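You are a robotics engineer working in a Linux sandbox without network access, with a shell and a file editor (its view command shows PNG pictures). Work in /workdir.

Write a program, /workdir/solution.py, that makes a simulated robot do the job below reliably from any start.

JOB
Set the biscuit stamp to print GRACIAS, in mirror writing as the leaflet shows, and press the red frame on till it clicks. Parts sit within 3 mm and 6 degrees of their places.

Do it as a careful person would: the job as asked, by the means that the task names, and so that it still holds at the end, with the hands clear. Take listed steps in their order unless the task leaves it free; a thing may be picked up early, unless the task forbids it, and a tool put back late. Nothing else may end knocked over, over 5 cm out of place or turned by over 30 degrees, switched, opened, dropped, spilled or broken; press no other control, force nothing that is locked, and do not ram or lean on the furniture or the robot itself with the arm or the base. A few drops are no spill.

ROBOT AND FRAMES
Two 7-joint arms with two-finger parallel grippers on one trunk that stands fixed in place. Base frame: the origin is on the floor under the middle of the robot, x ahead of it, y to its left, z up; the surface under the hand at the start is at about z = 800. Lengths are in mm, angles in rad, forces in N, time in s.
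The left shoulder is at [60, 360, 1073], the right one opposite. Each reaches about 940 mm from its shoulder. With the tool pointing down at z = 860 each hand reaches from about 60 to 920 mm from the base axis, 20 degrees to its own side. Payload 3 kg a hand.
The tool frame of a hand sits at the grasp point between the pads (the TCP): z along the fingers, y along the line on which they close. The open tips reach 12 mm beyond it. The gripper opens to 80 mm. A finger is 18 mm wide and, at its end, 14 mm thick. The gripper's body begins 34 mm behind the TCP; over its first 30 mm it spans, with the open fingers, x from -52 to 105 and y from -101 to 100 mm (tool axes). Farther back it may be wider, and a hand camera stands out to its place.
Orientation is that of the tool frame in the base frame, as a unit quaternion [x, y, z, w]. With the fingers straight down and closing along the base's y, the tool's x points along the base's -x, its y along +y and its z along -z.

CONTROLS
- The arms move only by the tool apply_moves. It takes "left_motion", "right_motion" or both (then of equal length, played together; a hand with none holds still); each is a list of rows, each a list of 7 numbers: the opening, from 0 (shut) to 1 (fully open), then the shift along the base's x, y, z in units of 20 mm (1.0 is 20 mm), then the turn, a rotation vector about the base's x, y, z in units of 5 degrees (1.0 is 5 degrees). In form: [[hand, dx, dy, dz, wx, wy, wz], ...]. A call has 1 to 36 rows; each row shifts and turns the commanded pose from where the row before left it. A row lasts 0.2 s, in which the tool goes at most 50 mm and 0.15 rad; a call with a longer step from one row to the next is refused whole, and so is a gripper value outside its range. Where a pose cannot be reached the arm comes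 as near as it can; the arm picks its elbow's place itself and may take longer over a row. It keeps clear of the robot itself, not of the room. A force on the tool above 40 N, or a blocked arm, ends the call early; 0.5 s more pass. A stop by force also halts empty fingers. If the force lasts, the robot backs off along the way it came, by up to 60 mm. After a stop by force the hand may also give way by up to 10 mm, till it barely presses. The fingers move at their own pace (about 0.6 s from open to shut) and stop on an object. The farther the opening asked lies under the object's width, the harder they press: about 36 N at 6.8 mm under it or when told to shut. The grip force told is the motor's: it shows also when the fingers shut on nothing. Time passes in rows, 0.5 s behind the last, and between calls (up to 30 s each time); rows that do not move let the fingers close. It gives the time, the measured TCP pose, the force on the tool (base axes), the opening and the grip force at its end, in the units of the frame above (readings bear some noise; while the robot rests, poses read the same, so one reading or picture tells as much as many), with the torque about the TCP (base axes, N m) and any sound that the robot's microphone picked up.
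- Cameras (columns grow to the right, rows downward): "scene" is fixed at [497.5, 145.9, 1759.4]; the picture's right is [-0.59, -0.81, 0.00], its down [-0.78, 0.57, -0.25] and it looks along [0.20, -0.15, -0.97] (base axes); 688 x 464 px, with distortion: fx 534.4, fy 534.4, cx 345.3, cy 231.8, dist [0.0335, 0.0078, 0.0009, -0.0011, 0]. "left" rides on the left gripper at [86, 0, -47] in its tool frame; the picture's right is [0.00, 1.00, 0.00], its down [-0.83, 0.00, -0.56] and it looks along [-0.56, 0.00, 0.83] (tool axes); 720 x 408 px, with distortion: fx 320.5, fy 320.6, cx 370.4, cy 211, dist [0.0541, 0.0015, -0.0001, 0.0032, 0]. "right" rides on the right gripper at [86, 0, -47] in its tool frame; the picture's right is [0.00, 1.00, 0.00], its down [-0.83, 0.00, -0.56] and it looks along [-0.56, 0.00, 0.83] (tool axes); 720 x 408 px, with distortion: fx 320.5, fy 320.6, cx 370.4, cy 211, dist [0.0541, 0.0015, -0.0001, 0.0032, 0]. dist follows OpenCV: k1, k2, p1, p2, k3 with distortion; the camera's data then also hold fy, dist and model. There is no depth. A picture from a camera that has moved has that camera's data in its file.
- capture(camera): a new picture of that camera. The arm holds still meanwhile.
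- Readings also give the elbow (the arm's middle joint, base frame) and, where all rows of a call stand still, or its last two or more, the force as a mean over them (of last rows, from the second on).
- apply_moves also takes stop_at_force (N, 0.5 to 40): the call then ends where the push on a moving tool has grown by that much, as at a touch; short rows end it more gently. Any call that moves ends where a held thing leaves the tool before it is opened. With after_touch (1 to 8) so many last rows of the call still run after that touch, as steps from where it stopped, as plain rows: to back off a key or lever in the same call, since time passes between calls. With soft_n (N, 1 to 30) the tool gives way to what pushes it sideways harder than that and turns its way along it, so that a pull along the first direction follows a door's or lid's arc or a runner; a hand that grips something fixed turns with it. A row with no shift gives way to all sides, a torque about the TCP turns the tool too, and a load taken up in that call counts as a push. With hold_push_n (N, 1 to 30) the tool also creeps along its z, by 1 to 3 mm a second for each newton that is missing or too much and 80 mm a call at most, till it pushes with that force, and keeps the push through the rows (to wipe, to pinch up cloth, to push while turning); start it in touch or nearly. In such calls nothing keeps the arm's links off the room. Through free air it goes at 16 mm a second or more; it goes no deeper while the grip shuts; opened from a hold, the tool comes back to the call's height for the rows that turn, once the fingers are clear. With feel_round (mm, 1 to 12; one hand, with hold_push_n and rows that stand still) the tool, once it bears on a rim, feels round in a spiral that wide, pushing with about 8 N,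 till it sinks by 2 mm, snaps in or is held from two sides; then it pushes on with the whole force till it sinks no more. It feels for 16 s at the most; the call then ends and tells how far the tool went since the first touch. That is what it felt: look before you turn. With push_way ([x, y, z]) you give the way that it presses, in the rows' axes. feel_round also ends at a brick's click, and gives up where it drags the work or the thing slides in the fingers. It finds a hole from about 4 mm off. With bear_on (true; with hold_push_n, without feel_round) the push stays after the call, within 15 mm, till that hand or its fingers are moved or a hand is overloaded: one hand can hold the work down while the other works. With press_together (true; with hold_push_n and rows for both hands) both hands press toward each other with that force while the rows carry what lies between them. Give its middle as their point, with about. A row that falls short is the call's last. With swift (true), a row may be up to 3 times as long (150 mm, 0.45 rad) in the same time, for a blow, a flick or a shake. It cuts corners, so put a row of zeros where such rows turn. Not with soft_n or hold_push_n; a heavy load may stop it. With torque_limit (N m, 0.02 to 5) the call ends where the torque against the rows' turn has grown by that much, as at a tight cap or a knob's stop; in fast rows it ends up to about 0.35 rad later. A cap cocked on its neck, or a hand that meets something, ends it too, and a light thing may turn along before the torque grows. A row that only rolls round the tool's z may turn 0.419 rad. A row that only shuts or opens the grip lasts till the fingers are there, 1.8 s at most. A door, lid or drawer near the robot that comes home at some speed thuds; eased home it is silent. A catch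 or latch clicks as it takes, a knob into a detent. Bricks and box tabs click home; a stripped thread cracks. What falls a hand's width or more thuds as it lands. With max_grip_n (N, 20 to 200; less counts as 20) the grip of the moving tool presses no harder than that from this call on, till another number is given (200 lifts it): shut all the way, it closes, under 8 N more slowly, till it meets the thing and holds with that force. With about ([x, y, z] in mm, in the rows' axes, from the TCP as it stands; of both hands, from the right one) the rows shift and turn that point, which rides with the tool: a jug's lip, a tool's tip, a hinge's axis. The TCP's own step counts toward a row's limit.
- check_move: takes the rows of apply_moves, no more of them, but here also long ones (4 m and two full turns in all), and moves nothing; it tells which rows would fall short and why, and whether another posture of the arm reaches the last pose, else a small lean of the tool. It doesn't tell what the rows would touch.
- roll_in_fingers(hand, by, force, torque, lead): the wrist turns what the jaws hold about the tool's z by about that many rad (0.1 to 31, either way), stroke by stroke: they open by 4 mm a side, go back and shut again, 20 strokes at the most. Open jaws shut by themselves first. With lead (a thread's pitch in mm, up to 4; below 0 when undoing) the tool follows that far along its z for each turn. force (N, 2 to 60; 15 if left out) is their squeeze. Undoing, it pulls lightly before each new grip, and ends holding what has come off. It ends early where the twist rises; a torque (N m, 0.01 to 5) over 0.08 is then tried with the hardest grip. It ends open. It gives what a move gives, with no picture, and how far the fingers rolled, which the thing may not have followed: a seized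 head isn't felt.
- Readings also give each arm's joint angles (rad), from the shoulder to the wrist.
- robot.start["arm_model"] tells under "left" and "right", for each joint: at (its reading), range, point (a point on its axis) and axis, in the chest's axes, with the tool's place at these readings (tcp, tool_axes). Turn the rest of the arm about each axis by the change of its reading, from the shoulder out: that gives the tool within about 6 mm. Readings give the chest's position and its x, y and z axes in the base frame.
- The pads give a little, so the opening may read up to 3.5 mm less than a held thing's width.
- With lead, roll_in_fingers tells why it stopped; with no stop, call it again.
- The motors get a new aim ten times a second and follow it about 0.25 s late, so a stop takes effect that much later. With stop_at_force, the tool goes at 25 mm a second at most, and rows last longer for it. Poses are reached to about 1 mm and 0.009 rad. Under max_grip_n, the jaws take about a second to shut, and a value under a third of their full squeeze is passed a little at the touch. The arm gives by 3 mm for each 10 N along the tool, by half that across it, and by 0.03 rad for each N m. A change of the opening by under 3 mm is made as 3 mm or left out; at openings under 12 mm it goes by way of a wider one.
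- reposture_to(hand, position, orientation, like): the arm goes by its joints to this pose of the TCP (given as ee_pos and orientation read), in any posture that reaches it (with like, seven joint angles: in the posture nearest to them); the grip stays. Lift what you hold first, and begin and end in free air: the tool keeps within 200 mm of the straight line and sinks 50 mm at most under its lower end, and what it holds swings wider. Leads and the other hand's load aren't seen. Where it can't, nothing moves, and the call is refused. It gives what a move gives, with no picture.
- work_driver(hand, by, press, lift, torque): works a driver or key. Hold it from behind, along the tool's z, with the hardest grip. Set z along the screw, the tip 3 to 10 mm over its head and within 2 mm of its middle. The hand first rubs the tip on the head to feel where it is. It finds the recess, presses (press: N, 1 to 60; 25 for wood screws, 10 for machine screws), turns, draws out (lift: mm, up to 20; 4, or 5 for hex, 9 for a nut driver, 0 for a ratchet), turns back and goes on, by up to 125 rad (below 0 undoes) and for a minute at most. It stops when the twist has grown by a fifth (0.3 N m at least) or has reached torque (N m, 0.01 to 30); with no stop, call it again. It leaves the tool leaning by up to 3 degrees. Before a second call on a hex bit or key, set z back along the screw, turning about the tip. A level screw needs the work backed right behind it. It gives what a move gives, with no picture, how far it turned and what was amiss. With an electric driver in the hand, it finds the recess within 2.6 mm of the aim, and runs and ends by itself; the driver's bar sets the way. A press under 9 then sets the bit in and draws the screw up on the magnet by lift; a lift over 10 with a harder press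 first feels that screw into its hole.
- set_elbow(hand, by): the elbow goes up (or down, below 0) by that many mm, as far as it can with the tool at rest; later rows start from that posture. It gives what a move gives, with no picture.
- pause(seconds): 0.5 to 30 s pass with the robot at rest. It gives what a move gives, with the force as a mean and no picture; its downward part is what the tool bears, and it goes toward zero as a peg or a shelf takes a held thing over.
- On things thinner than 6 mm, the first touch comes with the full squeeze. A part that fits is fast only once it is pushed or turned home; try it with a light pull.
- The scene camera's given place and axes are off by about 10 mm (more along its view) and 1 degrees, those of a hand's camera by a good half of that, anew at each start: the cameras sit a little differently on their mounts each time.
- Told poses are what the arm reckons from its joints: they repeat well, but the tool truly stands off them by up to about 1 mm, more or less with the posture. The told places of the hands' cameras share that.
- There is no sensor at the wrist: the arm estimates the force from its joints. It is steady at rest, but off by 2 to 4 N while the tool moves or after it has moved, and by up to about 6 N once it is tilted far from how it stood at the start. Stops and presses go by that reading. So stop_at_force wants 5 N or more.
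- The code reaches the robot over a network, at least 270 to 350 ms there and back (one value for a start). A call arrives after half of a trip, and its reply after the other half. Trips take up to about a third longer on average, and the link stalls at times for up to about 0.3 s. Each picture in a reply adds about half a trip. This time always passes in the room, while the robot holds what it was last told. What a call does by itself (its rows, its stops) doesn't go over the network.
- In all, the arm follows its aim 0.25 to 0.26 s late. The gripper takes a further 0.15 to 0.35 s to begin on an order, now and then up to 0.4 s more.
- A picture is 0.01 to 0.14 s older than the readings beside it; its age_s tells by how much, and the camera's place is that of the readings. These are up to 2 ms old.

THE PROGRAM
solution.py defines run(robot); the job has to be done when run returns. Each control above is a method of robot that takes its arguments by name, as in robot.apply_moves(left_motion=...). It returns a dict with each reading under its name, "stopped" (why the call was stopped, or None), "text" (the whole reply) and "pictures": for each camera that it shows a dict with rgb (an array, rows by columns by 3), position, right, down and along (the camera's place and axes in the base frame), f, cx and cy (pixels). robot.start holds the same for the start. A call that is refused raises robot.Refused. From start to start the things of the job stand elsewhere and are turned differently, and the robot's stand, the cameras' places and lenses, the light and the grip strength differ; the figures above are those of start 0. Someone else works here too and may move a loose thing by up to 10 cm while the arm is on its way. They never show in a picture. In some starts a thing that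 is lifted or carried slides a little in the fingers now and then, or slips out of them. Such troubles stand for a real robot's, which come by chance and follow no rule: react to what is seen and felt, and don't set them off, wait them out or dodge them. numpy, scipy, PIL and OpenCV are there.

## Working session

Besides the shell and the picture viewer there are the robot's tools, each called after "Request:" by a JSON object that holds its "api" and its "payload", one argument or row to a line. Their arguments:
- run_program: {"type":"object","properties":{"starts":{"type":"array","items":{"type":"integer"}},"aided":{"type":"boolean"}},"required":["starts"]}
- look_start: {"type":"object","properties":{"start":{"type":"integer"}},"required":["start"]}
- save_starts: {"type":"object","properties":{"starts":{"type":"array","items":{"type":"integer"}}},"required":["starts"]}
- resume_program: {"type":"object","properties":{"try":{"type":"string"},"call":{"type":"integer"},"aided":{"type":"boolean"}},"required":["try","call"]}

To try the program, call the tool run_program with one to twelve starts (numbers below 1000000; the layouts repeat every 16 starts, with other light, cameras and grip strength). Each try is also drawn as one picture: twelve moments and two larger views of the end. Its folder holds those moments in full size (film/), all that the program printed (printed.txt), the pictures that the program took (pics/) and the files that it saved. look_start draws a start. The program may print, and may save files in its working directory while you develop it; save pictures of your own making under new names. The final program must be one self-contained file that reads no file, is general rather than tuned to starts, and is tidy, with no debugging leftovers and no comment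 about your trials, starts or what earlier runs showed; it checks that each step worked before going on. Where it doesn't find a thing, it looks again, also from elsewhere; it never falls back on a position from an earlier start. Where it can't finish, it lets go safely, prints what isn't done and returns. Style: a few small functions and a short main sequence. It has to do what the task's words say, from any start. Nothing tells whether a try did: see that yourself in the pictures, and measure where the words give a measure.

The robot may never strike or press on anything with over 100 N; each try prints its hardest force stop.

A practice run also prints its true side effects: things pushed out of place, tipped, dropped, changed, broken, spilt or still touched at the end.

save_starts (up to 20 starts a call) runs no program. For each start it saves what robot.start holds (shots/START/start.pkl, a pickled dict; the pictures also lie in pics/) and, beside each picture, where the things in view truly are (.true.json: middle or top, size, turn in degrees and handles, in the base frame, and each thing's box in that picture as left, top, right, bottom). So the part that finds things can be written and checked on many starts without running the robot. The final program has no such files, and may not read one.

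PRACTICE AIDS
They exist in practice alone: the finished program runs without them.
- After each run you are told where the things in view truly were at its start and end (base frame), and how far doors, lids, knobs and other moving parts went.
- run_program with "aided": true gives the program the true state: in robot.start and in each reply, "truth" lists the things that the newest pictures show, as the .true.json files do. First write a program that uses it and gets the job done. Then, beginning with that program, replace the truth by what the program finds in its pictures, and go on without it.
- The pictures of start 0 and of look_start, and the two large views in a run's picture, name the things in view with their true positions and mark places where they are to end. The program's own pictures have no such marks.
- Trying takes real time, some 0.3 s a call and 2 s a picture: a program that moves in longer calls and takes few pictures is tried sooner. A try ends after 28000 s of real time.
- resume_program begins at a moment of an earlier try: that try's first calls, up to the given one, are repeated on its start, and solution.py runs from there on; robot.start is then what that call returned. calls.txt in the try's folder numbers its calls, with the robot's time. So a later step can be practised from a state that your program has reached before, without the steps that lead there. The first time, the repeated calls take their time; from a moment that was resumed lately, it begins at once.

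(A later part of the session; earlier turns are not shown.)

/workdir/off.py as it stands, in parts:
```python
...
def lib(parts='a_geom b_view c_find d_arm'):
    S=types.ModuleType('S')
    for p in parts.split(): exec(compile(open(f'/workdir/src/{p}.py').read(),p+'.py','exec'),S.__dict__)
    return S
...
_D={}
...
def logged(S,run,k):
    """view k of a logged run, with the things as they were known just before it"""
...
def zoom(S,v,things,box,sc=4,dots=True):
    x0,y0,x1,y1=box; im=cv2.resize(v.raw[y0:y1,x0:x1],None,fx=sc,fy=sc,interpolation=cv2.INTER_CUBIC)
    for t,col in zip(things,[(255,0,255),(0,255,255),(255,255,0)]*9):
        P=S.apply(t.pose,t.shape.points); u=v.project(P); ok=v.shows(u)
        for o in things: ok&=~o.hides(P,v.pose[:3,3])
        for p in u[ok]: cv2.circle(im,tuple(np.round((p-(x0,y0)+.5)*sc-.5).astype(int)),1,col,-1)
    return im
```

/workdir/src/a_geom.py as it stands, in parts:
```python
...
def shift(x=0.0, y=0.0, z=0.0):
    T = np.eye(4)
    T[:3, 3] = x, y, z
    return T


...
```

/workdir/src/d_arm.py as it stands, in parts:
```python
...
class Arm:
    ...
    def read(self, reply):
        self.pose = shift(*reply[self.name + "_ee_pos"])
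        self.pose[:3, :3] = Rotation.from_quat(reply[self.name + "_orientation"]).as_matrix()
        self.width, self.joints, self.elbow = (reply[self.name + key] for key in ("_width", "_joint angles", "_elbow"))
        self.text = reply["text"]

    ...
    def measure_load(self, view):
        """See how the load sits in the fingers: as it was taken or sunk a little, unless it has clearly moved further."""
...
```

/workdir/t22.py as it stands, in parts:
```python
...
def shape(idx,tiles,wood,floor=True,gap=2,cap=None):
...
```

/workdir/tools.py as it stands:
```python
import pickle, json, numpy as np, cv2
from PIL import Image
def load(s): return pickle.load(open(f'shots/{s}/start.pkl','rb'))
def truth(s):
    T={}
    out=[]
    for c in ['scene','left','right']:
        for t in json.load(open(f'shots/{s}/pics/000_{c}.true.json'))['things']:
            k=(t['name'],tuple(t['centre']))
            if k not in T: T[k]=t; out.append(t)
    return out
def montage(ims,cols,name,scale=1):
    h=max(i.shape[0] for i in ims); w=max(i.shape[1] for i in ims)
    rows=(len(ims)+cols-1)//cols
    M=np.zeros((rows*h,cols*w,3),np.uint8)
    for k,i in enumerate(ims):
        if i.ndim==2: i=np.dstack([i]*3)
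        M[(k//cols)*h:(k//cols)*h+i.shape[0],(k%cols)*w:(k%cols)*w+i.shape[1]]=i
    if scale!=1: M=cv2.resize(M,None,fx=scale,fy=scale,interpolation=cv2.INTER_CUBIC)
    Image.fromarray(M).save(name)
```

View /workdir/v/a.png

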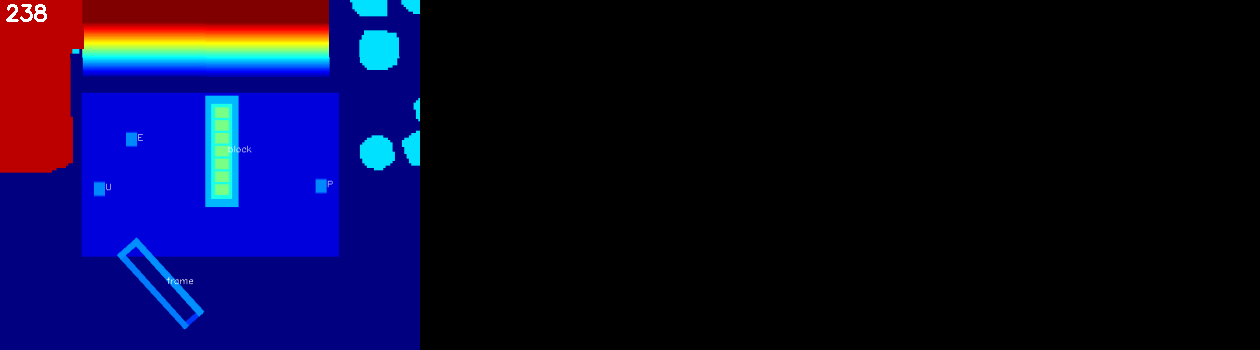

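Request:
{"api": "run_program", "payload": {
  "starts": [202,203,205,206,208,211,213]
}}

```text
start 202: the program ran to its end; ended at 541 s after 233 calls; force stops 0; side effects: none; picture: runs/033_start202/film.png
truly, at the start (base frame, mm): stamp block middle [501.0, -108.0, 830.0], turned 163.0 degrees; letter g tile middle [743.0, -305.0, 824.0], turned -54.0 degrees; letter r tile middle [590.0, 78.0, 824.0], turned -136.0 degrees; letter a tile middle [694.0, -355.0, 816.0], turned -1.0 degrees; letter c tile middle [665.0, 27.0, 824.0], turned -37.0 degrees; letter i tile middle [702.0, -311.0, 824.0], turned -175.0 degrees; letter a tile middle [629.0, -13.0, 824.0], turned 94.0 degrees; letter s tile middle [582.0, -380.0, 812.0], turned -77.0 degrees; stamp frame middle [519.0, -251.0, 822.0], turned 43.0 degrees; letter u tile middle [635.0, 70.0, 824.0], turned -87.0 degrees; letter e tile middle [720.0, 15.0, 824.0], turned -91.0 degrees; weighing scale middle [838.0, 300.0, 858.0], turned 90.0 degrees; wooden biscuit press middle [565.0, 355.0, 843.0], turned 90.0 degrees; letter p tile middle [640.0, -310.0, 824.0], turned 92.0 degrees; dough ball middle [697.0, -405.0, 820.0]; small green board middle [660.0, -120.0, 806.0], turned -90.0 degrees
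truly, at the end (base frame, mm): stamp block middle [410.0, -99.0, 819.0], turned 165.0 degrees; letter g tile middle [473.0, -116.0, 842.0], turned -16.0 degrees; letter r tile middle [452.0, -111.0, 842.0], turned -16.0 degrees; letter a tile middle [367.0, -87.0, 842.0], turned -16.0 degrees; letter c tile middle [410.0, -99.0, 842.0], turned -15.0 degrees; letter i tile middle [389.0, -93.0, 842.0], turned 165.0 degrees; letter a tile middle [431.0, -105.0, 842.0], turned -16.0 degrees; letter s tile middle [346.0, -81.0, 842.0], turned -15.0 degrees; stamp frame middle [410.0, -99.0, 836.0], turned -16.0 degrees; dough ball middle [703.0, -482.0, 820.0]; dough ball middle [697.0, -405.0, 820.0]; white thread middle [614.0, -508.0, 801.0]; wooden biscuit press middle [565.0, 355.0, 843.0], turned 90.0 degrees; dough ball middle [728.0, -565.0, 819.0]; dough ball middle [772.0, -493.0, 817.0]; letter p tile middle [640.0, -310.0, 824.0], turned 92.0 degrees
Trouble: the block is not where it was
The frame has clicked on.

start 203: the program ran to its end; ended at 500 s after 233 calls; force stops 0; side effects: none; picture: runs/033_start203/film.png
truly, at the start (base frame, mm): stamp block middle [728.0, 105.0, 831.0], turned -82.0 degrees; letter g tile middle [597.0, 322.0, 813.0], turned 133.0 degrees; letter r tile middle [502.0, 11.0, 824.0], turned 15.0 degrees; letter a tile middle [494.0, 219.0, 824.0], turned -63.0 degrees; letter c tile middle [451.0, -88.0, 824.0], turned 177.0 degrees; letter i tile middle [622.0, 345.0, 812.0], turned -40.0 degrees; letter a tile middle [595.0, -29.0, 824.0], turned 170.0 degrees; letter s tile middle [533.0, 112.0, 824.0], turned -13.0 degrees; stamp frame middle [650.0, 70.0, 822.0], turned 90.0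 degrees; letter u tile middle [615.0, -120.0, 824.0], turned 93.0 degrees; wooden biscuit press middle [685.0, -405.0, 843.0], turned -90.0 degrees; weighing scale middle [412.0, -350.0, 858.0], turned -90.0 degrees; letter e tile middle [530.0, -65.0, 824.0], turned 89.0 degrees; letter p tile middle [610.0, 260.0, 824.0], turned -88.0 degrees; dough ball middle [553.0, 355.0, 820.0]; stamp leaflet middle [325.0, 60.0, 933.0], turned 90.0 degrees
truly, at the end (base frame, mm): stamp block middle [792.0, 131.0, 819.0], turned -90.0 degrees; letter g tile middle [793.0, 197.0, 842.0], turned 90.0 degrees; letter r tile middle [793.0, 175.0, 842.0], turned 89.0 degrees; letter a tile middle [793.0, 153.0, 842.0], turned 90.0 degrees; letter c tile middle [792.0, 131.0, 842.0], turned 90.0 degrees; letter i tile middle [792.0, 109.0, 842.0], turned -91.0 degrees; letter a tile middle [792.0, 87.0, 842.0], turned 89.0 degrees; letter s tile middle [792.0, 65.0, 842.0], turned 89.0 degrees; stamp frame middle [792.0, 131.0, 836.0], turned 90.0 degrees; dough ball middle [547.0, 433.0, 820.0]; wooden biscuit press middle [685.0, -405.0, 843.0], turned -90.0 degrees; dough ball middle [566.0, 565.0, 818.0]; dough ball middle [522.0, 515.0, 819.0]; dough ball middle [553.0, 355.0, 820.0]; dough ball middle [478.0, 443.0, 817.0]; dough ball middle [501.0, 591.0, 820.0]
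The frame has clicked on.

start 205: the program ran to its end; ended at 545 s after 245 calls; force stops 0; side effects: none; picture: runs/033_start205/film.png
truly, at the start (base frame, mm): stamp block middle [813.0, 38.0, 819.0], turned -90.0 degrees; letter g tile middle [603.0, 177.0, 824.0], turned -23.0 degrees; letter r tile middle [733.0, -158.0, 824.0], turned 163.0 degrees; letter a tile middle [658.0, 96.0, 824.0], turned 62.0 degrees; letter c tile middle [776.0, -154.0, 824.0], turned -55.0 degrees; letter i tile middle [648.0, 261.0, 812.0], turned 28.0 degrees; letter a tile middle [485.0, -146.0, 809.0], turned 105.0 degrees; letter s tile middle [544.0, 197.0, 824.0], turned 60.0 degrees; stamp frame middle [807.0, 252.0, 810.0], turned -93.0 degrees; dough ball middle [603.0, 305.0, 820.0]; letter p tile middle [660.0, 210.0, 824.0], turned -88.0 degrees; dough ball middle [597.0, 383.0, 820.0]; dough ball middle [528.0, 393.0, 817.0]; white thread middle [686.0, 408.0, 801.0]; weighing scale middle [462.0, -400.0, 858.0], turned -90.0 degrees; dough ball middle [572.0, 465.0, 819.0]
truly, at the end (base frame, mm): stamp block middle [576.0, 38.0, 831.0], turned -90.0 degrees; letter g tile middle [575.0, 103.0, 854.0], turned 90.0 degrees; letter r tile middle [575.0, 81.0, 854.0], turned 90.0 degrees; letter a tile middle [576.0, 59.0, 854.0], turned 90.0 degrees; letter c tile middle [576.0, 37.0, 854.0], turned 90.0 degrees; letter i tile middle [576.0, 16.0, 854.0], turned -90.0 degrees; letter a tile middle [576.0, -6.0, 854.0], turned 91.0 degrees; letter s tile middle [576.0, -29.0, 854.0], turned 90.0 degrees; stamp frame middle [576.0, 38.0, 848.0], turned -90.0 degrees; dough ball middle [616.0, 515.0, 818.0]; dough ball middle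 [572.0, 465.0, 819.0]; dough ball middle [551.0, 541.0, 820.0]; weighing scale middle [462.0, -400.0, 858.0], turned -90.0 degrees; dough ball middle [597.0, 383.0, 820.0]; wooden biscuit press middle [735.0, -455.0, 843.0], turned -90.0 degrees; dough ball middle [495.0, 485.0, 819.0]
truly, parts that move: scale tare key slides from 0 (shut) to 2 (open) mm: -0 at the start, -0 to -0 on the way, -0 at the end
The frame has clicked on.

start 206: the program ran to its end; ended at 450 s after 212 calls; force stops 0; side effects: none; picture: runs/033_start206/film.png
truly, at the start (base frame, mm): stamp block middle [624.0, -41.0, 831.0], turned 102.0 degrees; letter g tile middle [899.0, -175.0, 824.0], turned 152.0 degrees; letter r tile middle [891.0, 94.0, 824.0], turned -80.0 degrees; letter a tile middle [757.0, -115.0, 824.0], turned -7.0 degrees; letter c tile middle [729.0, 64.0, 824.0], turned -115.0 degrees; letter i tile middle [719.0, -101.0, 824.0], turned -91.0 degrees; letter a tile middle [721.0, 127.0, 824.0], turned -109.0 degrees; letter s tile middle [847.0, -261.0, 812.0], turned -150.0 degrees; stamp frame middle [605.0, -253.0, 817.0], turned -178.0 degrees; letter p tile middle [740.0, -210.0, 824.0], turned 92.0 degrees; letter u tile middle [735.0, 170.0, 824.0], turned -87.0 degrees; wooden biscuit press middle [665.0, 455.0, 843.0], turned 90.0 degrees; white thread middle [714.0, -408.0, 801.0]; dough ball middle [797.0, -305.0, 820.0]; dough ball middle [803.0, -382.0, 820.0]
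truly, at the end (base frame, mm): stamp block middle [661.0, -39.0, 831.0], turned 90.0 degrees; letter g tile middle [662.0, -105.0, 854.0], turned -89.0 degrees; letter r tile middle [661.0, -83.0, 854.0], turned -90.0 degrees; letter a tile middle [661.0, 5.0, 854.0], turned -90.0 degrees; letter c tile middle [662.0, -39.0, 854.0], turned -90.0 degrees; letter i tile middle [661.0, -17.0, 854.0], turned -89.0 degrees; letter a tile middle [662.0, -60.0, 854.0], turned -90.0 degrees; letter s tile middle [661.0, 28.0, 854.0], turned -89.0 degrees; stamp frame middle [661.0, -39.0, 848.0], turned -90.0 degrees; wooden biscuit press middle [665.0, 455.0, 843.0], turned 90.0 degrees; white thread middle [714.0, -408.0, 801.0]; dough ball middle [784.0, -515.0, 818.0]; dough ball middle [803.0, -382.0, 820.0]; dough ball middle [828.0, -465.0, 819.0]; dough ball middle [849.0, -540.0, 820.0]; dough ball middle [797.0, -305.0, 820.0]
The frame has clicked on.

start 208: the program ran to its end; ended at 1275 s after 474 calls; force stops 0; side effects: none; picture: runs/033_start208/film.png
truly, at the start (base frame, mm): stamp block middle [766.0, -18.0, 831.0], turned -89.0 degrees; letter g tile middle [681.0, -268.0, 812.0], turned -39.0 degrees; letter r tile middle [674.0, 102.0, 824.0], turned 56.0 degrees; letter a tile middle [700.0, -296.0, 812.0], turned -95.0 degrees; letter c tile middle [811.0, 113.0, 824.0], turned -89.0 degrees; letter i tile middle [792.0, -190.0, 824.0], turned -89.0 degrees; letter a tile middle [592.0, 28.0, 824.0], turned 69.0 degrees; letter s tile middle [648.0, -125.0, 824.0], turned -7.0 degrees; stamp frame middle [533.0, 171.0, 816.0], turned 37.0 degrees; letter u tile middle [678.0, 171.0, 824.0], turned -87.0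 degrees; wooden biscuit press middle [615.0, 455.0, 843.0], turned 90.0 degrees; letter p tile middle [689.0, -209.0, 824.0], turned 93.0 degrees; letter e tile middle [764.0, 117.0, 824.0], turned -91.0 degrees; weighing scale middle [888.0, 400.0, 858.0], turned 90.0 degrees; dough ball middle [747.0, -305.0, 820.0]; small green board middle [706.0, -19.0, 806.0], turned -89.0 degrees
truly, at the end (base frame, mm): stamp block middle [769.0, -98.0, 831.0], turned -119.0 degrees; letter g tile middle [737.0, -156.0, 854.0], turned -119.0 degrees; letter r tile middle [747.0, -137.0, 854.0], turned -119.0 degrees; letter a tile middle [790.0, -60.0, 854.0], turned -118.0 degrees; letter c tile middle [769.0, -98.0, 854.0], turned -119.0 degrees; letter i tile middle [780.0, -79.0, 854.0], turned 61.0 degrees; letter a tile middle [758.0, -117.0, 854.0], turned -119.0 degrees; letter s tile middle [801.0, -41.0, 854.0], turned 61.0 degrees; stamp frame middle [769.0, -98.0, 848.0], turned -119.0 degrees; wooden biscuit press middle [615.0, 455.0, 843.0], turned 90.0 degrees; dough ball middle [734.0, -515.0, 818.0]; white thread middle [664.0, -408.0, 801.0]; dough ball middle [778.0, -465.0, 819.0]; dough ball middle [753.0, -382.0, 820.0]; dough ball middle [799.0, -540.0, 820.0]; dough ball middle [774.0, -629.0, 819.0]
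Trouble: the tile is not where it was
Trouble: the tile does not go into its place
The frame has clicked on.

start 211: the program ran to its end; ended at 609 s after 283 calls; force stops 0; side effects: none; picture: runs/033_start211/film.png
truly, at the start (base frame, mm): stamp block middle [720.0, -70.0, 831.0], turned -90.0 degrees; letter g tile middle [597.0, -128.0, 824.0], turned -117.0 degrees; letter r tile middle [823.0, 33.0, 809.0], turned -25.0 degrees; letter a tile middle [689.0, -233.0, 824.0], turned 71.0 degrees; letter c tile middle [532.0, 110.0, 824.0], turned -32.0 degrees; letter i tile middle [579.0, -320.0, 812.0], turned 88.0 degrees; letter a tile middle [733.0, 133.0, 824.0], turned 103.0 degrees; letter s tile middle [748.0, -281.0, 824.0], turned -73.0 degrees; stamp frame middle [499.0, -145.0, 816.0], turned 88.0 degrees; letter u tile middle [635.0, 120.0, 824.0], turned -87.0 degrees; letter p tile middle [640.0, -260.0, 824.0], turned 92.0 degrees; dough ball middle [697.0, -355.0, 820.0]; wooden biscuit press middle [565.0, 405.0, 843.0], turned 90.0 degrees; dough ball middle [703.0, -433.0, 820.0]; white thread middle [614.0, -458.0, 801.0]; letter e tile middle [720.0, 65.0, 824.0], turned -91.0 degrees
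truly, at the end (base frame, mm): stamp block middle [641.0, -11.0, 831.0], turned -90.0 degrees; letter g tile middle [642.0, -77.0, 854.0], turned -90.0 degrees; letter r tile middle [642.0, -55.0, 854.0], turned -90.0 degrees; letter a tile middle [641.0, -33.0, 854.0], turned -89.0 degrees; letter c tile middle [642.0, -11.0, 854.0], turned -90.0 degrees; letter i tile middle [642.0, 10.0, 854.0], turned 90.0 degrees; letter a tile middle [642.0, 33.0, 854.0], turned -90.0 degrees; letter s tile middle [641.0, 55.0, 854.0], turned -90.0 degrees; stamp frame middle [641.0, -11.0, 848.0], turned 90.0 degrees; wooden biscuit press middle [565.0, 405.0, 843.0], turned 90.0 degrees; dough ball middle [703.0, -433.0, 820.0]; white thread middle [614.0, -458.0, 801.0]; dough ball middle [684.0, -565.0, 818.0]; dough ball middle [728.0, -515.0, 819.0]; dough ball middle [697.0, -355.0, 820.0]; dough ball middle [772.0, -443.0, 817.0]
truly, parts that move: scale tare key slides from 0 (shut) to 2 (open) mm: -0 at the start, -0 to -0 on the way, -0 at the end; scale power key slides from 0 (shut) to 2 (open) mm: -0 at the start, -0 to -0 on the way, -0 at the end
The frame has clicked on.

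start 213: the program ran to its end; ended at 916 s after 366 calls; force stops 0; side effects: none; picture: runs/033_start213/film.png
truly, at the start (base frame, mm): stamp block middle [720.0, -120.0, 831.0], turned -90.0 degrees; letter g tile middle [577.0, -236.0, 824.0], turned 112.0 degrees; letter r tile middle [787.0, -13.0, 824.0], turned -129.0 degrees; letter a tile middle [647.0, -366.0, 812.0], turned -145.0 degrees; letter c tile middle [655.0, 13.0, 824.0], turned 142.0 degrees; letter i tile middle [784.0, -357.0, 809.0], turned -37.0 degrees; letter a tile middle [544.0, -32.0, 824.0], turned 89.0 degrees; letter s tile middle [781.0, -291.0, 824.0], turned -104.0 degrees; stamp frame middle [478.0, -179.0, 810.0], turned 94.0 degrees; letter p tile middle [640.0, -310.0, 824.0], turned 92.0 degrees; letter u tile middle [635.0, 70.0, 824.0], turned -87.0 degrees; dough ball middle [697.0, -405.0, 820.0]; letter e tile middle [720.0, 15.0, 824.0], turned -91.0 degrees; white thread middle [614.0, -508.0, 801.0]; small green board middle [660.0, -120.0, 806.0], turned -90.0 degrees; wooden biscuit press middle [565.0, 355.0, 843.0], turned 90.0 degrees
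truly, at the end (base frame, mm): stamp block middle [721.0, -118.0, 831.0], turned -89.0 degrees; letter g tile middle [722.0, -184.0, 854.0], turned -90.0 degrees; letter r tile middle [722.0, -162.0, 854.0], turned -89.0 degrees; letter a tile middle [721.0, -74.0, 854.0], turned -89.0 degrees; letter c tile middle [721.0, -118.0, 854.0], turned -89.0 degrees; letter i tile middle [721.0, -96.0, 854.0], turned 91.0 degrees; letter a tile middle [722.0, -140.0, 854.0], turned -89.0 degrees; letter s tile middle [721.0, -52.0, 854.0], turned 91.0 degrees; stamp frame middle [721.0, -118.0, 848.0], turned 91.0 degrees; dough ball middle [703.0, -482.0, 820.0]; dough ball middle [697.0, -405.0, 820.0]; white thread middle [614.0, -508.0, 801.0]; wooden biscuit press middle [565.0, 355.0, 843.0], turned 90.0 degrees; dough ball middle [728.0, -565.0, 819.0]; dough ball middle [684.0, -615.0, 818.0]; dough ball middle [772.0, -493.0, 817.0]
truly, parts that move: scale power key slides from 0 (shut) to 2 (open) mm: -0 at the start, -0 to -0 on the way, -0 at the end
Trouble: the tile is not where it was
Trouble: the tile slipped out of the fingers
Trouble: the tile slipped out of the fingers
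The frame has clicked on.
```

```bash
cd /workdir && ls runs/033_start208 && python3 brief.py 033_start208 033_start213 033_start202 033_start205 | cut -c1-1500
```

```text
calls.txt
film
film.png
log.pkl
notes.txt
pics
printed.txt
solution.py
== 033_start208

  28/12 S:AIGPACRSEU ()
28/12 G r g22/34  0> 0 at0.0 w21.1 L0.61(-0.1 -0.3 p-0) 0.2
43/15 R l g22/34 30>30 at0.2 w21.1 L0.62(-0.1 -0.3 p0) 0.7
61/18 A r g18/30  0> 0 stage at0.5 w17.5
73/20 A r g22/34 20>20 at-0.7 w21.1 L0.74(-1.0 1.0 p1) -0.5
88/23 C l g22/33! 15>10 stage at-0.4 w21.4
101/25 C r g22/34 10>10
  104/26 T:the tile is not where it was
  133/39 S:PICESAU (0 1 2)
133/39 C r g22/34 10>10 at-0.2 w21.1 L0.52(-0.2 -0.3 p0) 0.9
148/42 I r g22/34 10>10 at-0.0 w21.1 L0.72(0.9 0.4 p4) 8.0 7.9 7.9 7.8 7.9 7.8 8.0 7.9 6.2 8.0 7.9 8.1
  227/55 T:the tile does not go into its place !stopped in row 9 (right hand): the held thing left
  255/68 CLOSER [25.6 37.5 48.7]
  265/72 CLOSER [7.6 38.5 48.8]
  275/76 CLOSER [26.6 51.6 65.8]
  285/80 S:PESAU? (0 1 2 3)
  285/80 ROOM block for tile ?
285/80 block r g56/68  0> 0 at-0.1 w56.0
  326/95 CLOSER [332.0 20.0 2.8]
  336/99 CLOSER [-59.8 -77.5 48.8]
  347/103 CLOSER [-45.8 -92.5 65.9]
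  357/107 S:PESAU? (0 1 2 3)
  357/107 ROOM block for tile ?
357/107 block r g56/68  0> 0 at-0.8 w56.0
  397/122 S:PESAUI (0 1 2 3)
397/122 DRAG tile I right 80 [5.2 47.3 13.1 2.1 7.7 -15.0] [-60.0 -0.8 -0.1] touch False [1.0 0.3 3.3 dragged [-58.9 -1.1 2.8 -0.6
404/124 I r g22/34  0> 1 at-0.3 w21.2 L0.50(-0.3 2.1 p0) 0.4
420/127 A r g22/34 10>10 at-0.5 w21.1 L0.70(0.2 -0.1 p0) 0.5
435/130 S r g22/34 10>10 at0.1 w21.1 L0.65(-0.2 0.3 p-0) 0.1
454/134 frame r g44/56 17> 1 at-0.3 w43.4 L0.67(0.2 2.9 p-0) 0.4 P30T-1.3
== 033_start213

  29/12 CLOSER [236.0 125.0 2.9]
  40/16 S:PASCGAUERI ()
40/16 G r g22/34  0> 0 at0.2 w21.1 L0.58(-0.0 -0.4 p0) 0.4
55/19 R l g18/30 10>10 stage at0.3 w17.3
68/21 R r g22/34 10>10 at0.0 w21.1 L0.56(-0.3 -0.4 p-0) 1.3
84/24 A r g18/30  0> 0 stage at0.3 w17.3
96/26 A r g22/34 10>10
  99/27 T:the tile is not where it was
  127/40 CLOSER [237.0 125.0 2.9]
  138/44 S:PCSAEUAI (0 1)
138/44 A r g22/34 10>10 at-0.5 w21.1 L0.70(0.0 -0.6 p0) 0.8
154/47 C r g22/34 10>10 at-0.1 w21.1 L0.50(-0.3 -0.8 p0) 8.9 8.4 0.3
181/52 I r g23.50/35.50  0> 0 stage at-0.1 w23.0
193/54 I l g22/34 40>30 stage at-0.4 w21.1
205/56 I r g22/34 10>10 at-0.6 w21.1 L0.47(-0.1 2.1 p-0) 0.9
222/59 A r g22/34 10>10 at-0.2 w21.1 L0.67(-0.1 0.3 p0) -0.0
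237/62 S r g18/30 10>10 stage at-0.4 w17.6 !stopped in row 4 (right hand): the held thing left
  245/63 T:the tile slipped out of the fingers
  275/76 S:PSEU (0 1 2 3 4 5)
275/76 S r g23.50/35.50 21>40 stage at0.3 w22.7 !stopped in row 19 (right hand): the held thing lef
  283/77 T:the tile slipped out of the fingers
  312/90 S:PUES (0 1 2 3 4 5)
312/90 S l g22/34 40>30 stage at0.5 w21.1
324/92 S r g22/34 10>10 at0.2 w21.1 L0.54(-0.0 3.1 p-0) 0.3
343/96 frame r g44/56 10>10 at0.7 w42.9 L0.78(0.3 0.4 p0) 0.8 P30T-1.5
== 033_start202

  28/12 S:SPGACEIRUA ()
28/12 block l g56/68  5>10
  30/13 T:the block is not where it was
  58/26 S:APIGCEARUS ()
58/26 G r g18/30 10>10 at0.0 w17.0 L0.55(-0.2 3.0 p0) 9.0 L0.62(-0.2 1.5 p-0) 8.3 L0.63(-0.2 -1.0 p0) 1.4
85/31 R l g22/34 10>10 at-0.5 w21.1 L0.63(-0.0 0.1 p0) 8.5 7.9 -0.0
113/36 A l g22/34  0> 0 at0.2 w21.1 L0.62(-0.2 -1.1 p0) 0.8
129/39 C r g22/34 30>30 at0.3 w21.1 L0.61(-0.0 0.1 p-0) -0.2
146/42 I r g22/34 20>20 at0.4 w21.1 L0.66(-0.1 -0.2 p0) 0.2
161/45 A r g18/30  4>10 stage at0.4 w17.3
172/47 A l g22/34 10>10 at-0.5 w21.1 L0.60(-0.1 -0.3 p0) 0.4
189/50 S r g22/34 10>10 at0.3 w20.8 L0.64(-0.1 0.3 p0) 7.9 0.1
213/55 frame l g44/56  7>10 at0.6 w43.5 L0.67(-0.5 -0.4 p0) -0.0 P30T-1.1
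== 033_start205

  28/12 CLOSER [-165.0 150.0 3.2]
  38/16 S:IPGSEACRU? ()
38/16 block l g56/68 20>20 at2.9 w55.9
49/18 G r g22/34  0> 0 at0.6 w21.3 L0.80(-1.4 0.5 p0) 7.2 -0.5
73/22 R r g22/34  0> 1 at-0.1 w21.3 L0.78(-0.3 -0.6 p0) 0.1
89/25 A r g22/34  0> 1 at-0.5 w21.3 L0.74(-0.2 -0.3 p0) -0.4
104/28 C r g22/34  0> 0 at-0.2 w21.3 L0.73(-0.2 -0.4 p0) -0.4
120/31 I l g18/27! 10>10 stage at-0.2 w17.5
132/33 I l g22/34 10>10 at0.1 w21.3 L0.75(-1.7 1.1 p-0) -1.1
147/36 DRAG tile ? left 80 [5.2 47.3 13.1 2.1 7.7 -195.0] [0.1 60.0 0.1] touch False [0.4 -1.0 0.8 dragged [1.3 59.3 1.0 -0.4
154/38 ? r g26/38 10>10 stage at-0.2 w25.1
168/40 ? r g22/34 40>30 stage at-0.2 w21.3
180/42 A r g22/34 10>10 at-0.4 w21.3 L0.74(-1.9 1.2 p1) -1.0
196/45 S r g22/34  0> 0 at0.1 w21.3 L0.77(-0.3 -0.2 p0) 8.2 7.5 -0.1
226/51 frame l g44/56 10>10 at-0.7 w43.3 L0.67(0.3 1.1 p0) -0.2 P30T-1.8
```

```bash
cd /workdir && export OMP_NUM_THREADS=1 OPENBLAS_NUM_THREADS=1 && cat t51.py t16.py; sed -n '/^148\/42/,/^228/p' runs/033_start208/notes.txt | cut -c1-170 | head -70
```

```text
from replay import *
import sys
run,k0=sys.argv[1],int(sys.argv[2]); n=int(sys.argv[3]) if len(sys.argv)>3 else 12
L=data(run)['log']; ims=[]
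for k in range(k0,k0+n):
    im=cv2.resize(cv2.imdecode(L[k]['pic']['rgb'],1),(432,245)); cv2.putText(im,'%d %s'%(k,L[k]['cam']),(5,15),0,.5,(255,255,0)); ims.append(im)
while len(ims)%3: ims.append(ims[0]*0)
cv2.imwrite('v/a.png',np.concatenate([np.concatenate(ims[i:i+3],1) for i in range(0,len(ims),3)])[...,::-1])
from off import *
import sys
S=lib('a_geom b_view c_find d_arm e_plan'); S.note=lambda *a:None
ims=[]
for a in sys.argv[1:]:
    run,k=a.split(':'); v,arm,things,fx=logged(S,run,int(k))
    im=zoom(S,v,things,(160,0,560,400),1) if arm else cv2.resize(zoom(S,v,things,(112,0,576,464),1),(400,400)); cv2.putText(im,a[4:],(5,15),0,.5,(255,255,0)); ims.append(im)
while len(ims)%4: ims.append(ims[0]*0)
cv2.imwrite('v/a.png',np.concatenate([np.concatenate(ims[i:i+4],1) for i in range(0,len(ims),4)])[...,::-1])
148/42 366s track block 0.76 [-0.1 0.6 0.0 0.2 0.0 0.0] 0.22
148/42 366s PLAN tile I right (22 34 0.00 True) 10.00 10.19 True
150/43 369s track tile I 0.81 [-0.1 0.1 -0.0 0.0 -0.0 -0.7] 0.01
152/43 374s at True [-0.2 -0.4 -0.0 -0.0 0.1 0.3]
153/43 376s width 21.10 22
156/44 380s load 0.72 [0.9 0.0 0.4 -0.3 3.5 -0.0] 0.56
156/44 380s track block 0.77 [0.1 -0.2 0.0 -0.0 -0.0 -0.0] 0.18
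160/44 388s MATE 0 [0.0 0.0] [-0.0 -0.3 8.0 -0.1 0.2 -0.4]
162/45 389s load 0.61 [-0.1 -0.1 0.0 0.2 0.0 -0.2] alt 0.66 [-2.0 -0.4 -2.5] 0.61
162/45 389s track block 0.73 [0.0 0.6 0.0 0.1 0.0 0.0] 0.26
166/45 396s MATE 1 [-1.1 0.2] [-1.6 0.5 7.9 -0.0 0.3 0.4]
168/46 398s load 0.63 [-0.1 0.1 0.0 -0.1 0.0 -0.1] alt 0.64 [0.0 -0.1 2.5] 0.63
168/46 398s track block 0.75 [-0.0 -0.3 -0.0 0.0 -0.0 -0.0] 0.26
172/46 406s MATE 2 [-0.7 -0.5] [-0.6 0.0 7.9 0.1 0.1 -0.2]
174/47 407s load 0.66 [-0.0 0.0 -0.0 -0.1 0.0 -0.0] alt 0.66 [-0.1 -0.4 7.2] 0.66
174/47 407s track block 0.75 [-0.0 0.1 0.0 0.0 0.0 -0.0] 0.26
178/47 415s MATE 3 [-0.2 0.5] [-0.2 0.2 7.8 -0.1 0.1 -0.2]
180/48 416s load 0.62 [0.0 -0.0 -0.0 0.0 0.0 0.0] alt 0.64 [0.0 -0.5 7.6] 0.62
180/48 416s track block 0.74 [-0.1 -0.3 0.0 -0.0 -0.0 -0.0] 0.24
184/48 424s MATE 4 [-1.9 -0.1] [-1.7 0.3 7.9 -0.2 0.1 -0.2]
186/49 425s load 0.62 [0.0 0.0 -0.0 -0.1 0.0 0.0] alt 0.65 [0.1 -0.5 7.7] 0.62
186/49 425s track block 0.73 [-0.1 0.3 0.0 0.0 -0.0 -0.0] 0.28
190/49 433s MATE 5 [0.2 -0.4] [0.2 -0.4 7.8 0.2 -0.2 -0.1]
192/50 434s load 0.65 [-0.1 -0.1 0.0 0.2 0.0 -0.1] alt 0.64 [-0.0 -0.1 2.4] 0.65
192/50 434s track block 0.73 [0.1 -0.1 0.0 -0.1 0.0 0.0] 0.19
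196/50 442s MATE 6 [-1.2 0.8] [-1.2 0.5 8.0 0.3 0.0 -0.0]
198/51 443s load 0.63 [-0.0 0.1 0.0 -0.2 0.0 0.1] alt 0.66 [-1.9 -0.4 -2.6] 0.63
198/51 443s track block 0.81 [0.1 -0.2 -0.0 -0.1 0.0 -0.0] 0.12
202/51 451s MATE 7 [-1.4 -0.8] [-1.1 -0.7 7.9 0.1 0.1 -0.1]
204/52 453s load 0.64 [0.0 0.1 0.0 -0.2 0.0 0.0] alt 0.65 [-1.9 -0.5 -2.6] 0.64
204/52 453s track block 0.71 [-0.2 0.4 0.0 0.1 -0.0 -0.0] 0.18
208/52 461s MATE 8 [0.6 0.3] [1.3 0.4 6.2 -0.1 0.1 -0.0]
210/53 462s load 0.63 [0.0 -0.1 0.0 0.2 0.0 -0.1] alt 0.68 [-2.0 -0.4 -2.6] 0.63
210/53 462s track block 0.70 [-0.0 0.1 -0.0 -0.0 0.0 -0.0] 0.14
214/53 470s MATE 9 [-3.0 0.4] [-2.7 1.0 8.0 0.0 0.1 0.0]
216/54 471s load 0.68 [0.0 -0.0 -0.0 0.1 0.0 0.0] alt 0.65 [-1.8 -0.5 -2.6] 0.68
216/54 471s track block 0.73 [0.3 -0.3 0.0 0.0 -0.0 -0.0] 0.17
220/54 479s MATE 10 [-0.9 -1.0] [-0.9 -0.6 7.9 0.1 0.1 0.0]
222/55 480s load 0.63 [0.0 0.1 0.0 -0.3 0.0 0.0] alt 0.64 [-1.9 -0.5 -2.7] 0.63
222/55 480s track block 0.73 [-0.2 0.5 0.0 0.1 0.0 0.1] 0.20
226/55 488s MATE 11 [-1.0 1.1] [-1.0 0.9 8.1 0.1 -0.2 -0.0]
227/55 489s TROUBLE the tile does not go into its place
244/63 528s   ! apply_moves stopped in row 9 (right hand): the held thing left the tool; the comma (heard: thud)
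255/68 554s survey block 0.74 [-0.4 60.4 38.8 -0.3 0.5 180.0]
255/68 554s survey frame 0.76 [-189.9 -168.9 -5.3 -9.6 -18.7 124.6]
255/68 554s CLOSER [25.6 37.5 48.7]
265/72 596s   spot [7.6 38.5 48.8] 0.62
265/72 596s   spot [26.6 38.5 48.8] 0.62
265/72 596s CLOSER [7.6 38.5 48.8]
275/76 654s   spot [7.7 38.5 48.8] 0.62
275/76 654s   spot [26.6 51.6 65.8] 0.62
275/76 654s CLOSER [26.6 51.6 65.8]
285/80 713s   spot [9.7 38.5 48.8] 0.65 None [12.7 41.0 12.3] 90.35
285/80 713s   spot [14.6 51.6 65.8] 0.62
285/80 713s SURVEY PESAU? (0 1 2 3)
285/80 713s ROOM block for tile ?
285/80 713s PLAN block right (56 68 0.00 True) 0.24 0.10 True
287/81 748s track block 0.74 [-0.2 0.1 0.0 0.3 0.1 -0.0] 0.23
289/81 753s at True [0.6 -0.0 -0.1 0.1 0.1 0.1]
290/81 755s width 56.00 56
293/81 762s down True [0.5 -0.5 0.3 -0.2 0.0 -0.1]
296/82 765s track block 0.81 [-0.4 -0.2 -0.0 0.2 0.0 -0.1] 0.04
326/95 837s survey block 0.76 [-79.8 -99.4 39.0 -0.1 -0.1 179.9]
326/95 837s survey frame 0.80 [-189.8 -169.0 -5.5 -9.4 -18.7 124.7]
326/95 837s   spot [332.0 20.0 2.9] 0.62
326/95 837s CLOSER [332.0 20.0 2.8]
336/99 884s   spot [331.0 21.0 2.9] 0.62
336/99 884s CLOSER [-59.8 -77.5 48.8]
347/103 921s   spot [-65.8 -77.5 48.8] 0.62
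347/103 921s   spot [-45.8 -92.5 65.9] 0.62
```

```bash
cd /workdir && export OMP_NUM_THREADS=1 OPENBLAS_NUM_THREADS=1 && cat off.py | head -80; rm -f v/a.png; python3 t16.py 033_start208:25 033_start208:26 033_start208:44 033_start208:45 033_start208:53 033_start213:26 033_start213:27 033_start208:41
```

```text
# offline harness
import pickle, glob, types, numpy as np, cv2, time
from tools import montage, truth
np.set_printoptions(suppress=True,precision=2,linewidth=200)
def lib(parts='a_geom b_view c_find d_arm'):
    S=types.ModuleType('S')
    for p in parts.split(): exec(compile(open(f'/workdir/src/{p}.py').read(),p+'.py','exec'),S.__dict__)
    return S
SURV={0:'009',3:'009',**{n:'012' for n in (1,4,5,6,7,8,10,11,12,13,14)}}
def survey(S,n):
    D=pickle.load(open(f'runs/{SURV[n]}_start{n}/log.pkl','rb'))
    class R:
        start=D['start']
        def capture(s,camera): return dict(s.r,pictures={camera:s.pic})
    r=R(); arms={k:S.Arm(r,k) for k in('left','right')}; scene=S.Camera(r,'scene'); views=[]; T={}
    for l in D['log']:
        r.pic=l['pic']; r.r=l['r']
        if l['cam']=='scene': views.append(S.View(scene,r.pic))
        else: arms[l['cam']].read(l['r']); views.append(arms[l['cam']].look())
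        for t in l['truth']: T[(t['name'],tuple(np.round(np.array(t['centre'])/5)))]=t
    return views,[arms['left'].camera,arms['right'].camera,scene],list(T.values()),arms
def overlay(S,v,things,sc=3,pad=12,crop=True,col=(255,0,255)):
    im=cv2.resize(v.image,None,fx=sc,fy=sc,interpolation=cv2.INTER_CUBIC).clip(0,255).astype(np.uint8); U=[]
    for t in things:
        P=S.apply(t.pose,t.shape.points); u=v.project(P); U.append(u); u=u[~t.hides(P,v.pose[:3,3])]
        for p in u:
            if abs(p).max()<5000: cv2.circle(im,tuple(np.round((p+.5)*sc-.5).astype(int)),1 if sc>3 else 0,col,-1)
    if not crop: return im
    u=np.concatenate(U); lo=np.maximum(u.min(0)-pad,0); hi=np.maximum(u.max(0)+pad,lo+5)
    return im[int(lo[1]*sc):int(hi[1]*sc),int(lo[0]*sc):int(hi[0]*sc)]
def restore(S,n):
    V,C,T,A=survey(S,n); m,b,lf,bl,fr,tl=pickle.load(open('things/%d.pkl'%n,'rb'))
    for c,(mt,cast) in zip(C,m): c.mount,c.cast=mt,cast
    for v,mt in zip(V,m[3:]): v.mount=mt
    return V,C,T,A,S.Thing(S.BOARD,b),S.Thing(S.LEAFLET,lf),S.Thing(S.BLOCK,bl),S.Thing(S.FRAME,fr),[S.Thing(S.TILE,p,l) for p,l in tl]
def fitw(im,w,h):
    if im.size==0: return np.zeros((h,w,3),np.uint8)
    k=min(w/im.shape[1],h/im.shape[0]); return cv2.resize(im,None,fx=k,fy=k,interpolation=cv2.INTER_AREA if k<1 else cv2.INTER_CUBIC)
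_D={}
import collections; CAST=collections.namedtuple('Cast','board table blue')
def cams(st,name):
    m,c=st['cams'][name]; c=c if isinstance(c,tuple) else (c,0); return m,CAST(*(c if len(c)==3 else (c[0]-.53,c[0]+.22,c[1]-.25)))
def logged(S,run,k):
    """view k of a logged run, with the things as they were known just before it"""
    if run not in _D: _D[run]=pickle.load(open(f'runs/{run}/log.pkl','rb'))
    D=_D[run]; l=D['log'][k]; pic=dict(l['pic']); pic['rgb']=cv2.imdecode(pic['rgb'],1); st=l['st']
    class R:
        start=D['start'] if 'left' in D['start'].get('pictures',{}) else pickle.load(open('shots/%s/start.pkl'%run.split('start')[1],'rb'))
        def capture(s,camera): return dict(l['r'],pictures={camera:pic})
    shapes={len(x.points):x for x in (S.TILE,S.BLOCK,S.FRAME)}; shapes.update({342:S.BLOCK,430:S.FRAME,'block':S.BLOCK,'frame':S.FRAME})
    things=[S.Thing(S.stamp(st['seated']) if n=='block' and 'seated' in st else shapes.get(n,S.TILE),p,le) for n,p,le in st['things']]
    arm=None
    if l['cam']=='scene': c=S.Camera(R(),'scene'); c.mount,c.cast=cams(st,'scene'); v=S.View(c,pic)
    else:
        arm=S.Arm(R(),l['cam']); arm.camera.mount,arm.camera.cast=cams(st,l['cam']); arm.read(l['r']); arm.width,arm.hold,i=st['arms'][l['cam']]
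        if i is not None: arm.load=things[i]; arm.grasp=S.Grasp(*st['grasps'][l['cam']]) if 'grasps' in st and hasattr(S,'Grasp') else None
        v=arm.look()
    v.raw=pic['rgb']; v.truth=l['truth']; v.reply=l['r']
    return v,arm,things,([S.Thing(S.BOARD,st['fixed'][0]),S.Thing(S.LEAFLET,st['fixed'][1])] if st['fixed'] else [])
def zoom(S,v,things,box,sc=4,dots=True):
    x0,y0,x1,y1=box; im=cv2.resize(v.raw[y0:y1,x0:x1],None,fx=sc,fy=sc,interpolation=cv2.INTER_CUBIC)
    for t,col in zip(things,[(255,0,255),(0,255,255),(255,255,0)]*9):
        P=S.apply(t.pose,t.shape.points); u=v.project(P); ok=v.shows(u)
        for o in things: ok&=~o.hides(P,v.pose[:3,3])
        for p in u[ok]: cv2.circle(im,tuple(np.round((p-(x0,y0)+.5)*sc-.5).astype(int)),1,col,-1)
    return im
```

View /workdir/v/a.png

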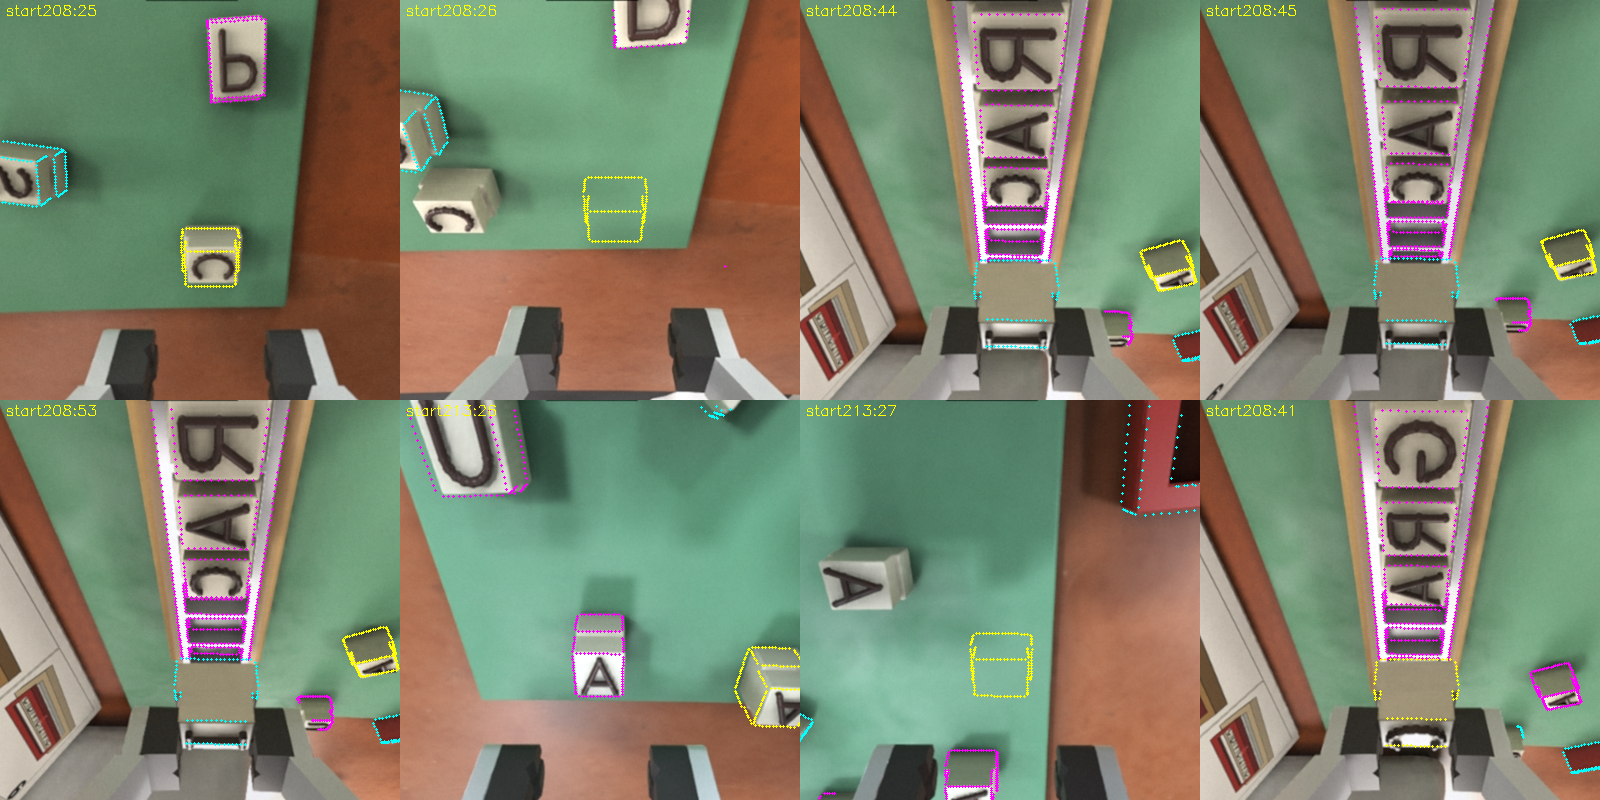

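```bash
cd /workdir && export OMP_NUM_THREADS=1 OPENBLAS_NUM_THREADS=1 && cat > t58.py <<'E'
from off import *
import sys
S=lib('a_geom b_view c_find d_arm e_plan'); S.note=lambda *a:print(*a)
ims=[]
for a in sys.argv[1:]:
    run,k=a.split(':'); v,arm,things,fx=logged(S,run,int(k))
    box=(310,245,430,365)
    ims.append(zoom(S,v,[],box,4)); ims.append(zoom(S,v,[arm.load],box,4))
    arm.measure_load(v); ims.append(zoom(S,v,[arm.load],box,4))
cv2.imwrite('v/a.png',np.concatenate([np.concatenate(ims[i:i+3],1) for i in range(0,len(ims),3)])[...,::-1])
E
rm -f v/a.png; python3 t58.py 033_start208:44 033_start208:41
```

```text
load 0.7218045112781954 [ 0.91  0.01  0.43 -0.25  3.51 -0.05] 0.5639097744360902
load 0.5153846153846153 [-0.22 -0.27 -0.34  0.51  0.01 -0.38] alt 0.6 [-1.32  0.5  -0.12] 0.5153846153846153
```

View /workdir/v/a.png

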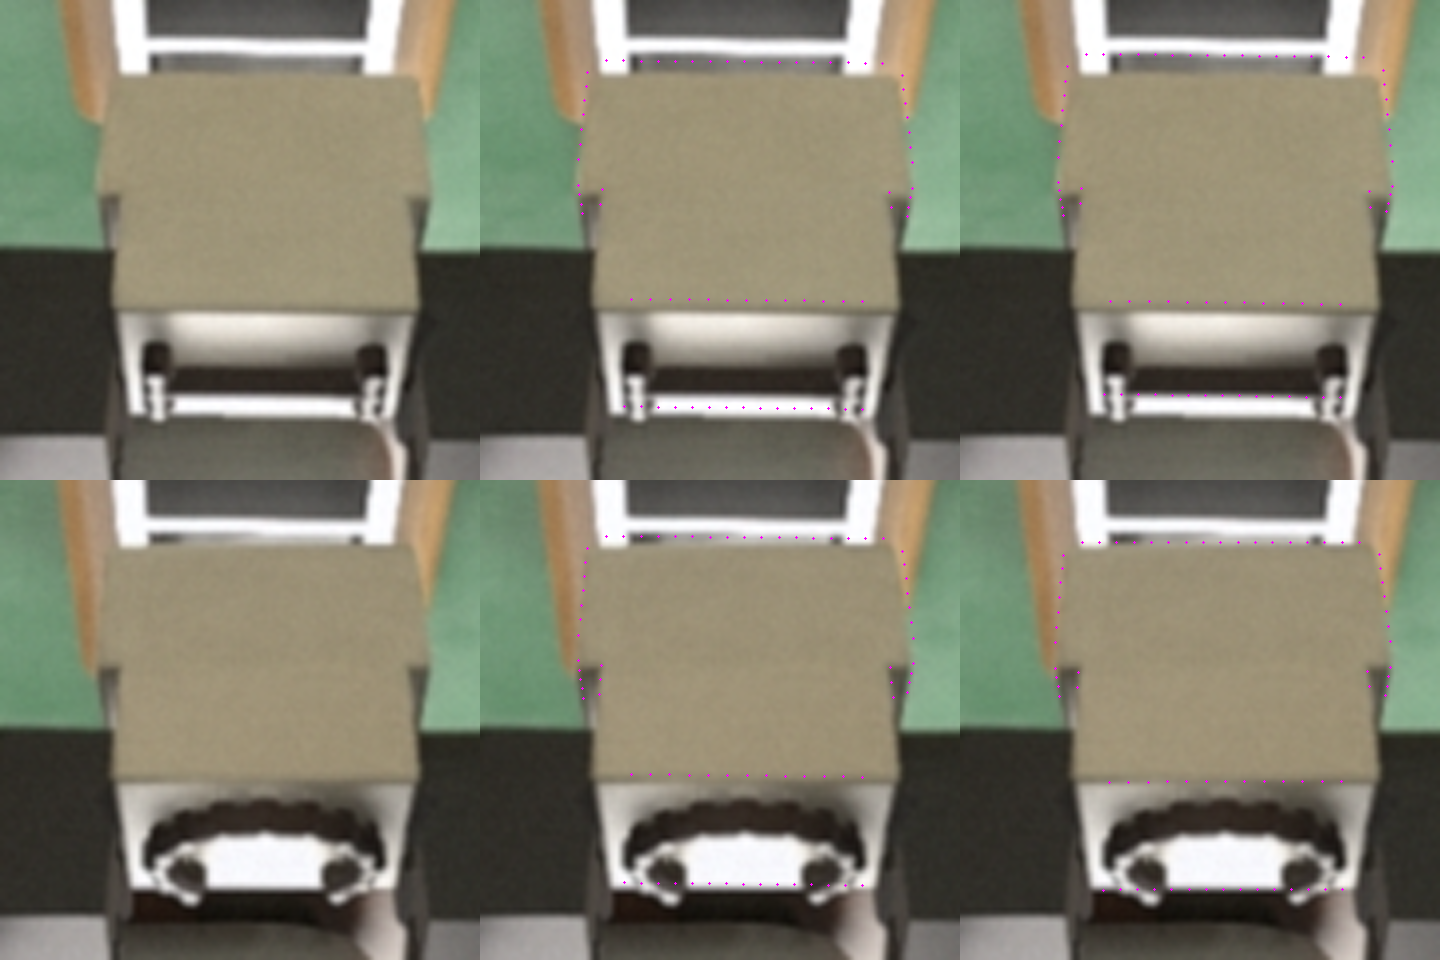

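```bash
cd /workdir && export OMP_NUM_THREADS=1 OPENBLAS_NUM_THREADS=1 && cat > t59.py <<'E'
# collect in-hand tile pictures -> inhand.pkl
from off import *
import off,os
S=lib('a_geom b_view c_find d_arm e_plan'); S.note=lambda *a:None
C=[]
for d in sorted(glob.glob('runs/02[1-9]_*')+glob.glob('runs/03*_*')):
    run=d[5:]
    if not os.path.exists(d+'/log.pkl'): continue
    off._D.clear(); D=off._D[run]=pickle.load(open(d+'/log.pkl','rb'))
    for k,r in D.get('mates',[]):
        try:
            st=D['log'][k]['st']; cam=D['log'][k]['cam']
            if 'grasps' not in st or st['arms'][cam][2] is None or not st['things'][st['arms'][cam][2]][0].startswith('tile'): continue
            v,arm,things,fx=logged(S,run,k)
        except Exception as e: print(run,k,repr(e)); break
        blk=[t for t in things if t.shape.name=='block'][0]
        nx=D['log'][k+1]['st']
        end=S.shift(*r[cam+'_ee_pos']); end[:3,:3]=S.Rotation.from_quat(r[cam+'_orientation']).as_matrix()
        pic=dict(D['log'][k]['pic'])
        C.append(dict(run=run,k=k,pic=pic,eye=arm.eye,mount=arm.camera.mount,cast=tuple(arm.camera.cast),hold=arm.hold,grasp=tuple(arm.grasp),letter=arm.load.letter,pose=arm.pose,end=end,block=[p for n,p,l in nx['things'] if n=='block'][0],done=nx['arms'][cam][2] is None))
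print(len(C)); pickle.dump(C,open('inhand.pkl','wb'))
E
python3 t59.py; ls -la inhand.pkl
```

```text
373
-rw-r--r-- 1 agent agent 150765038 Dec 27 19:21 inhand.pkl
```

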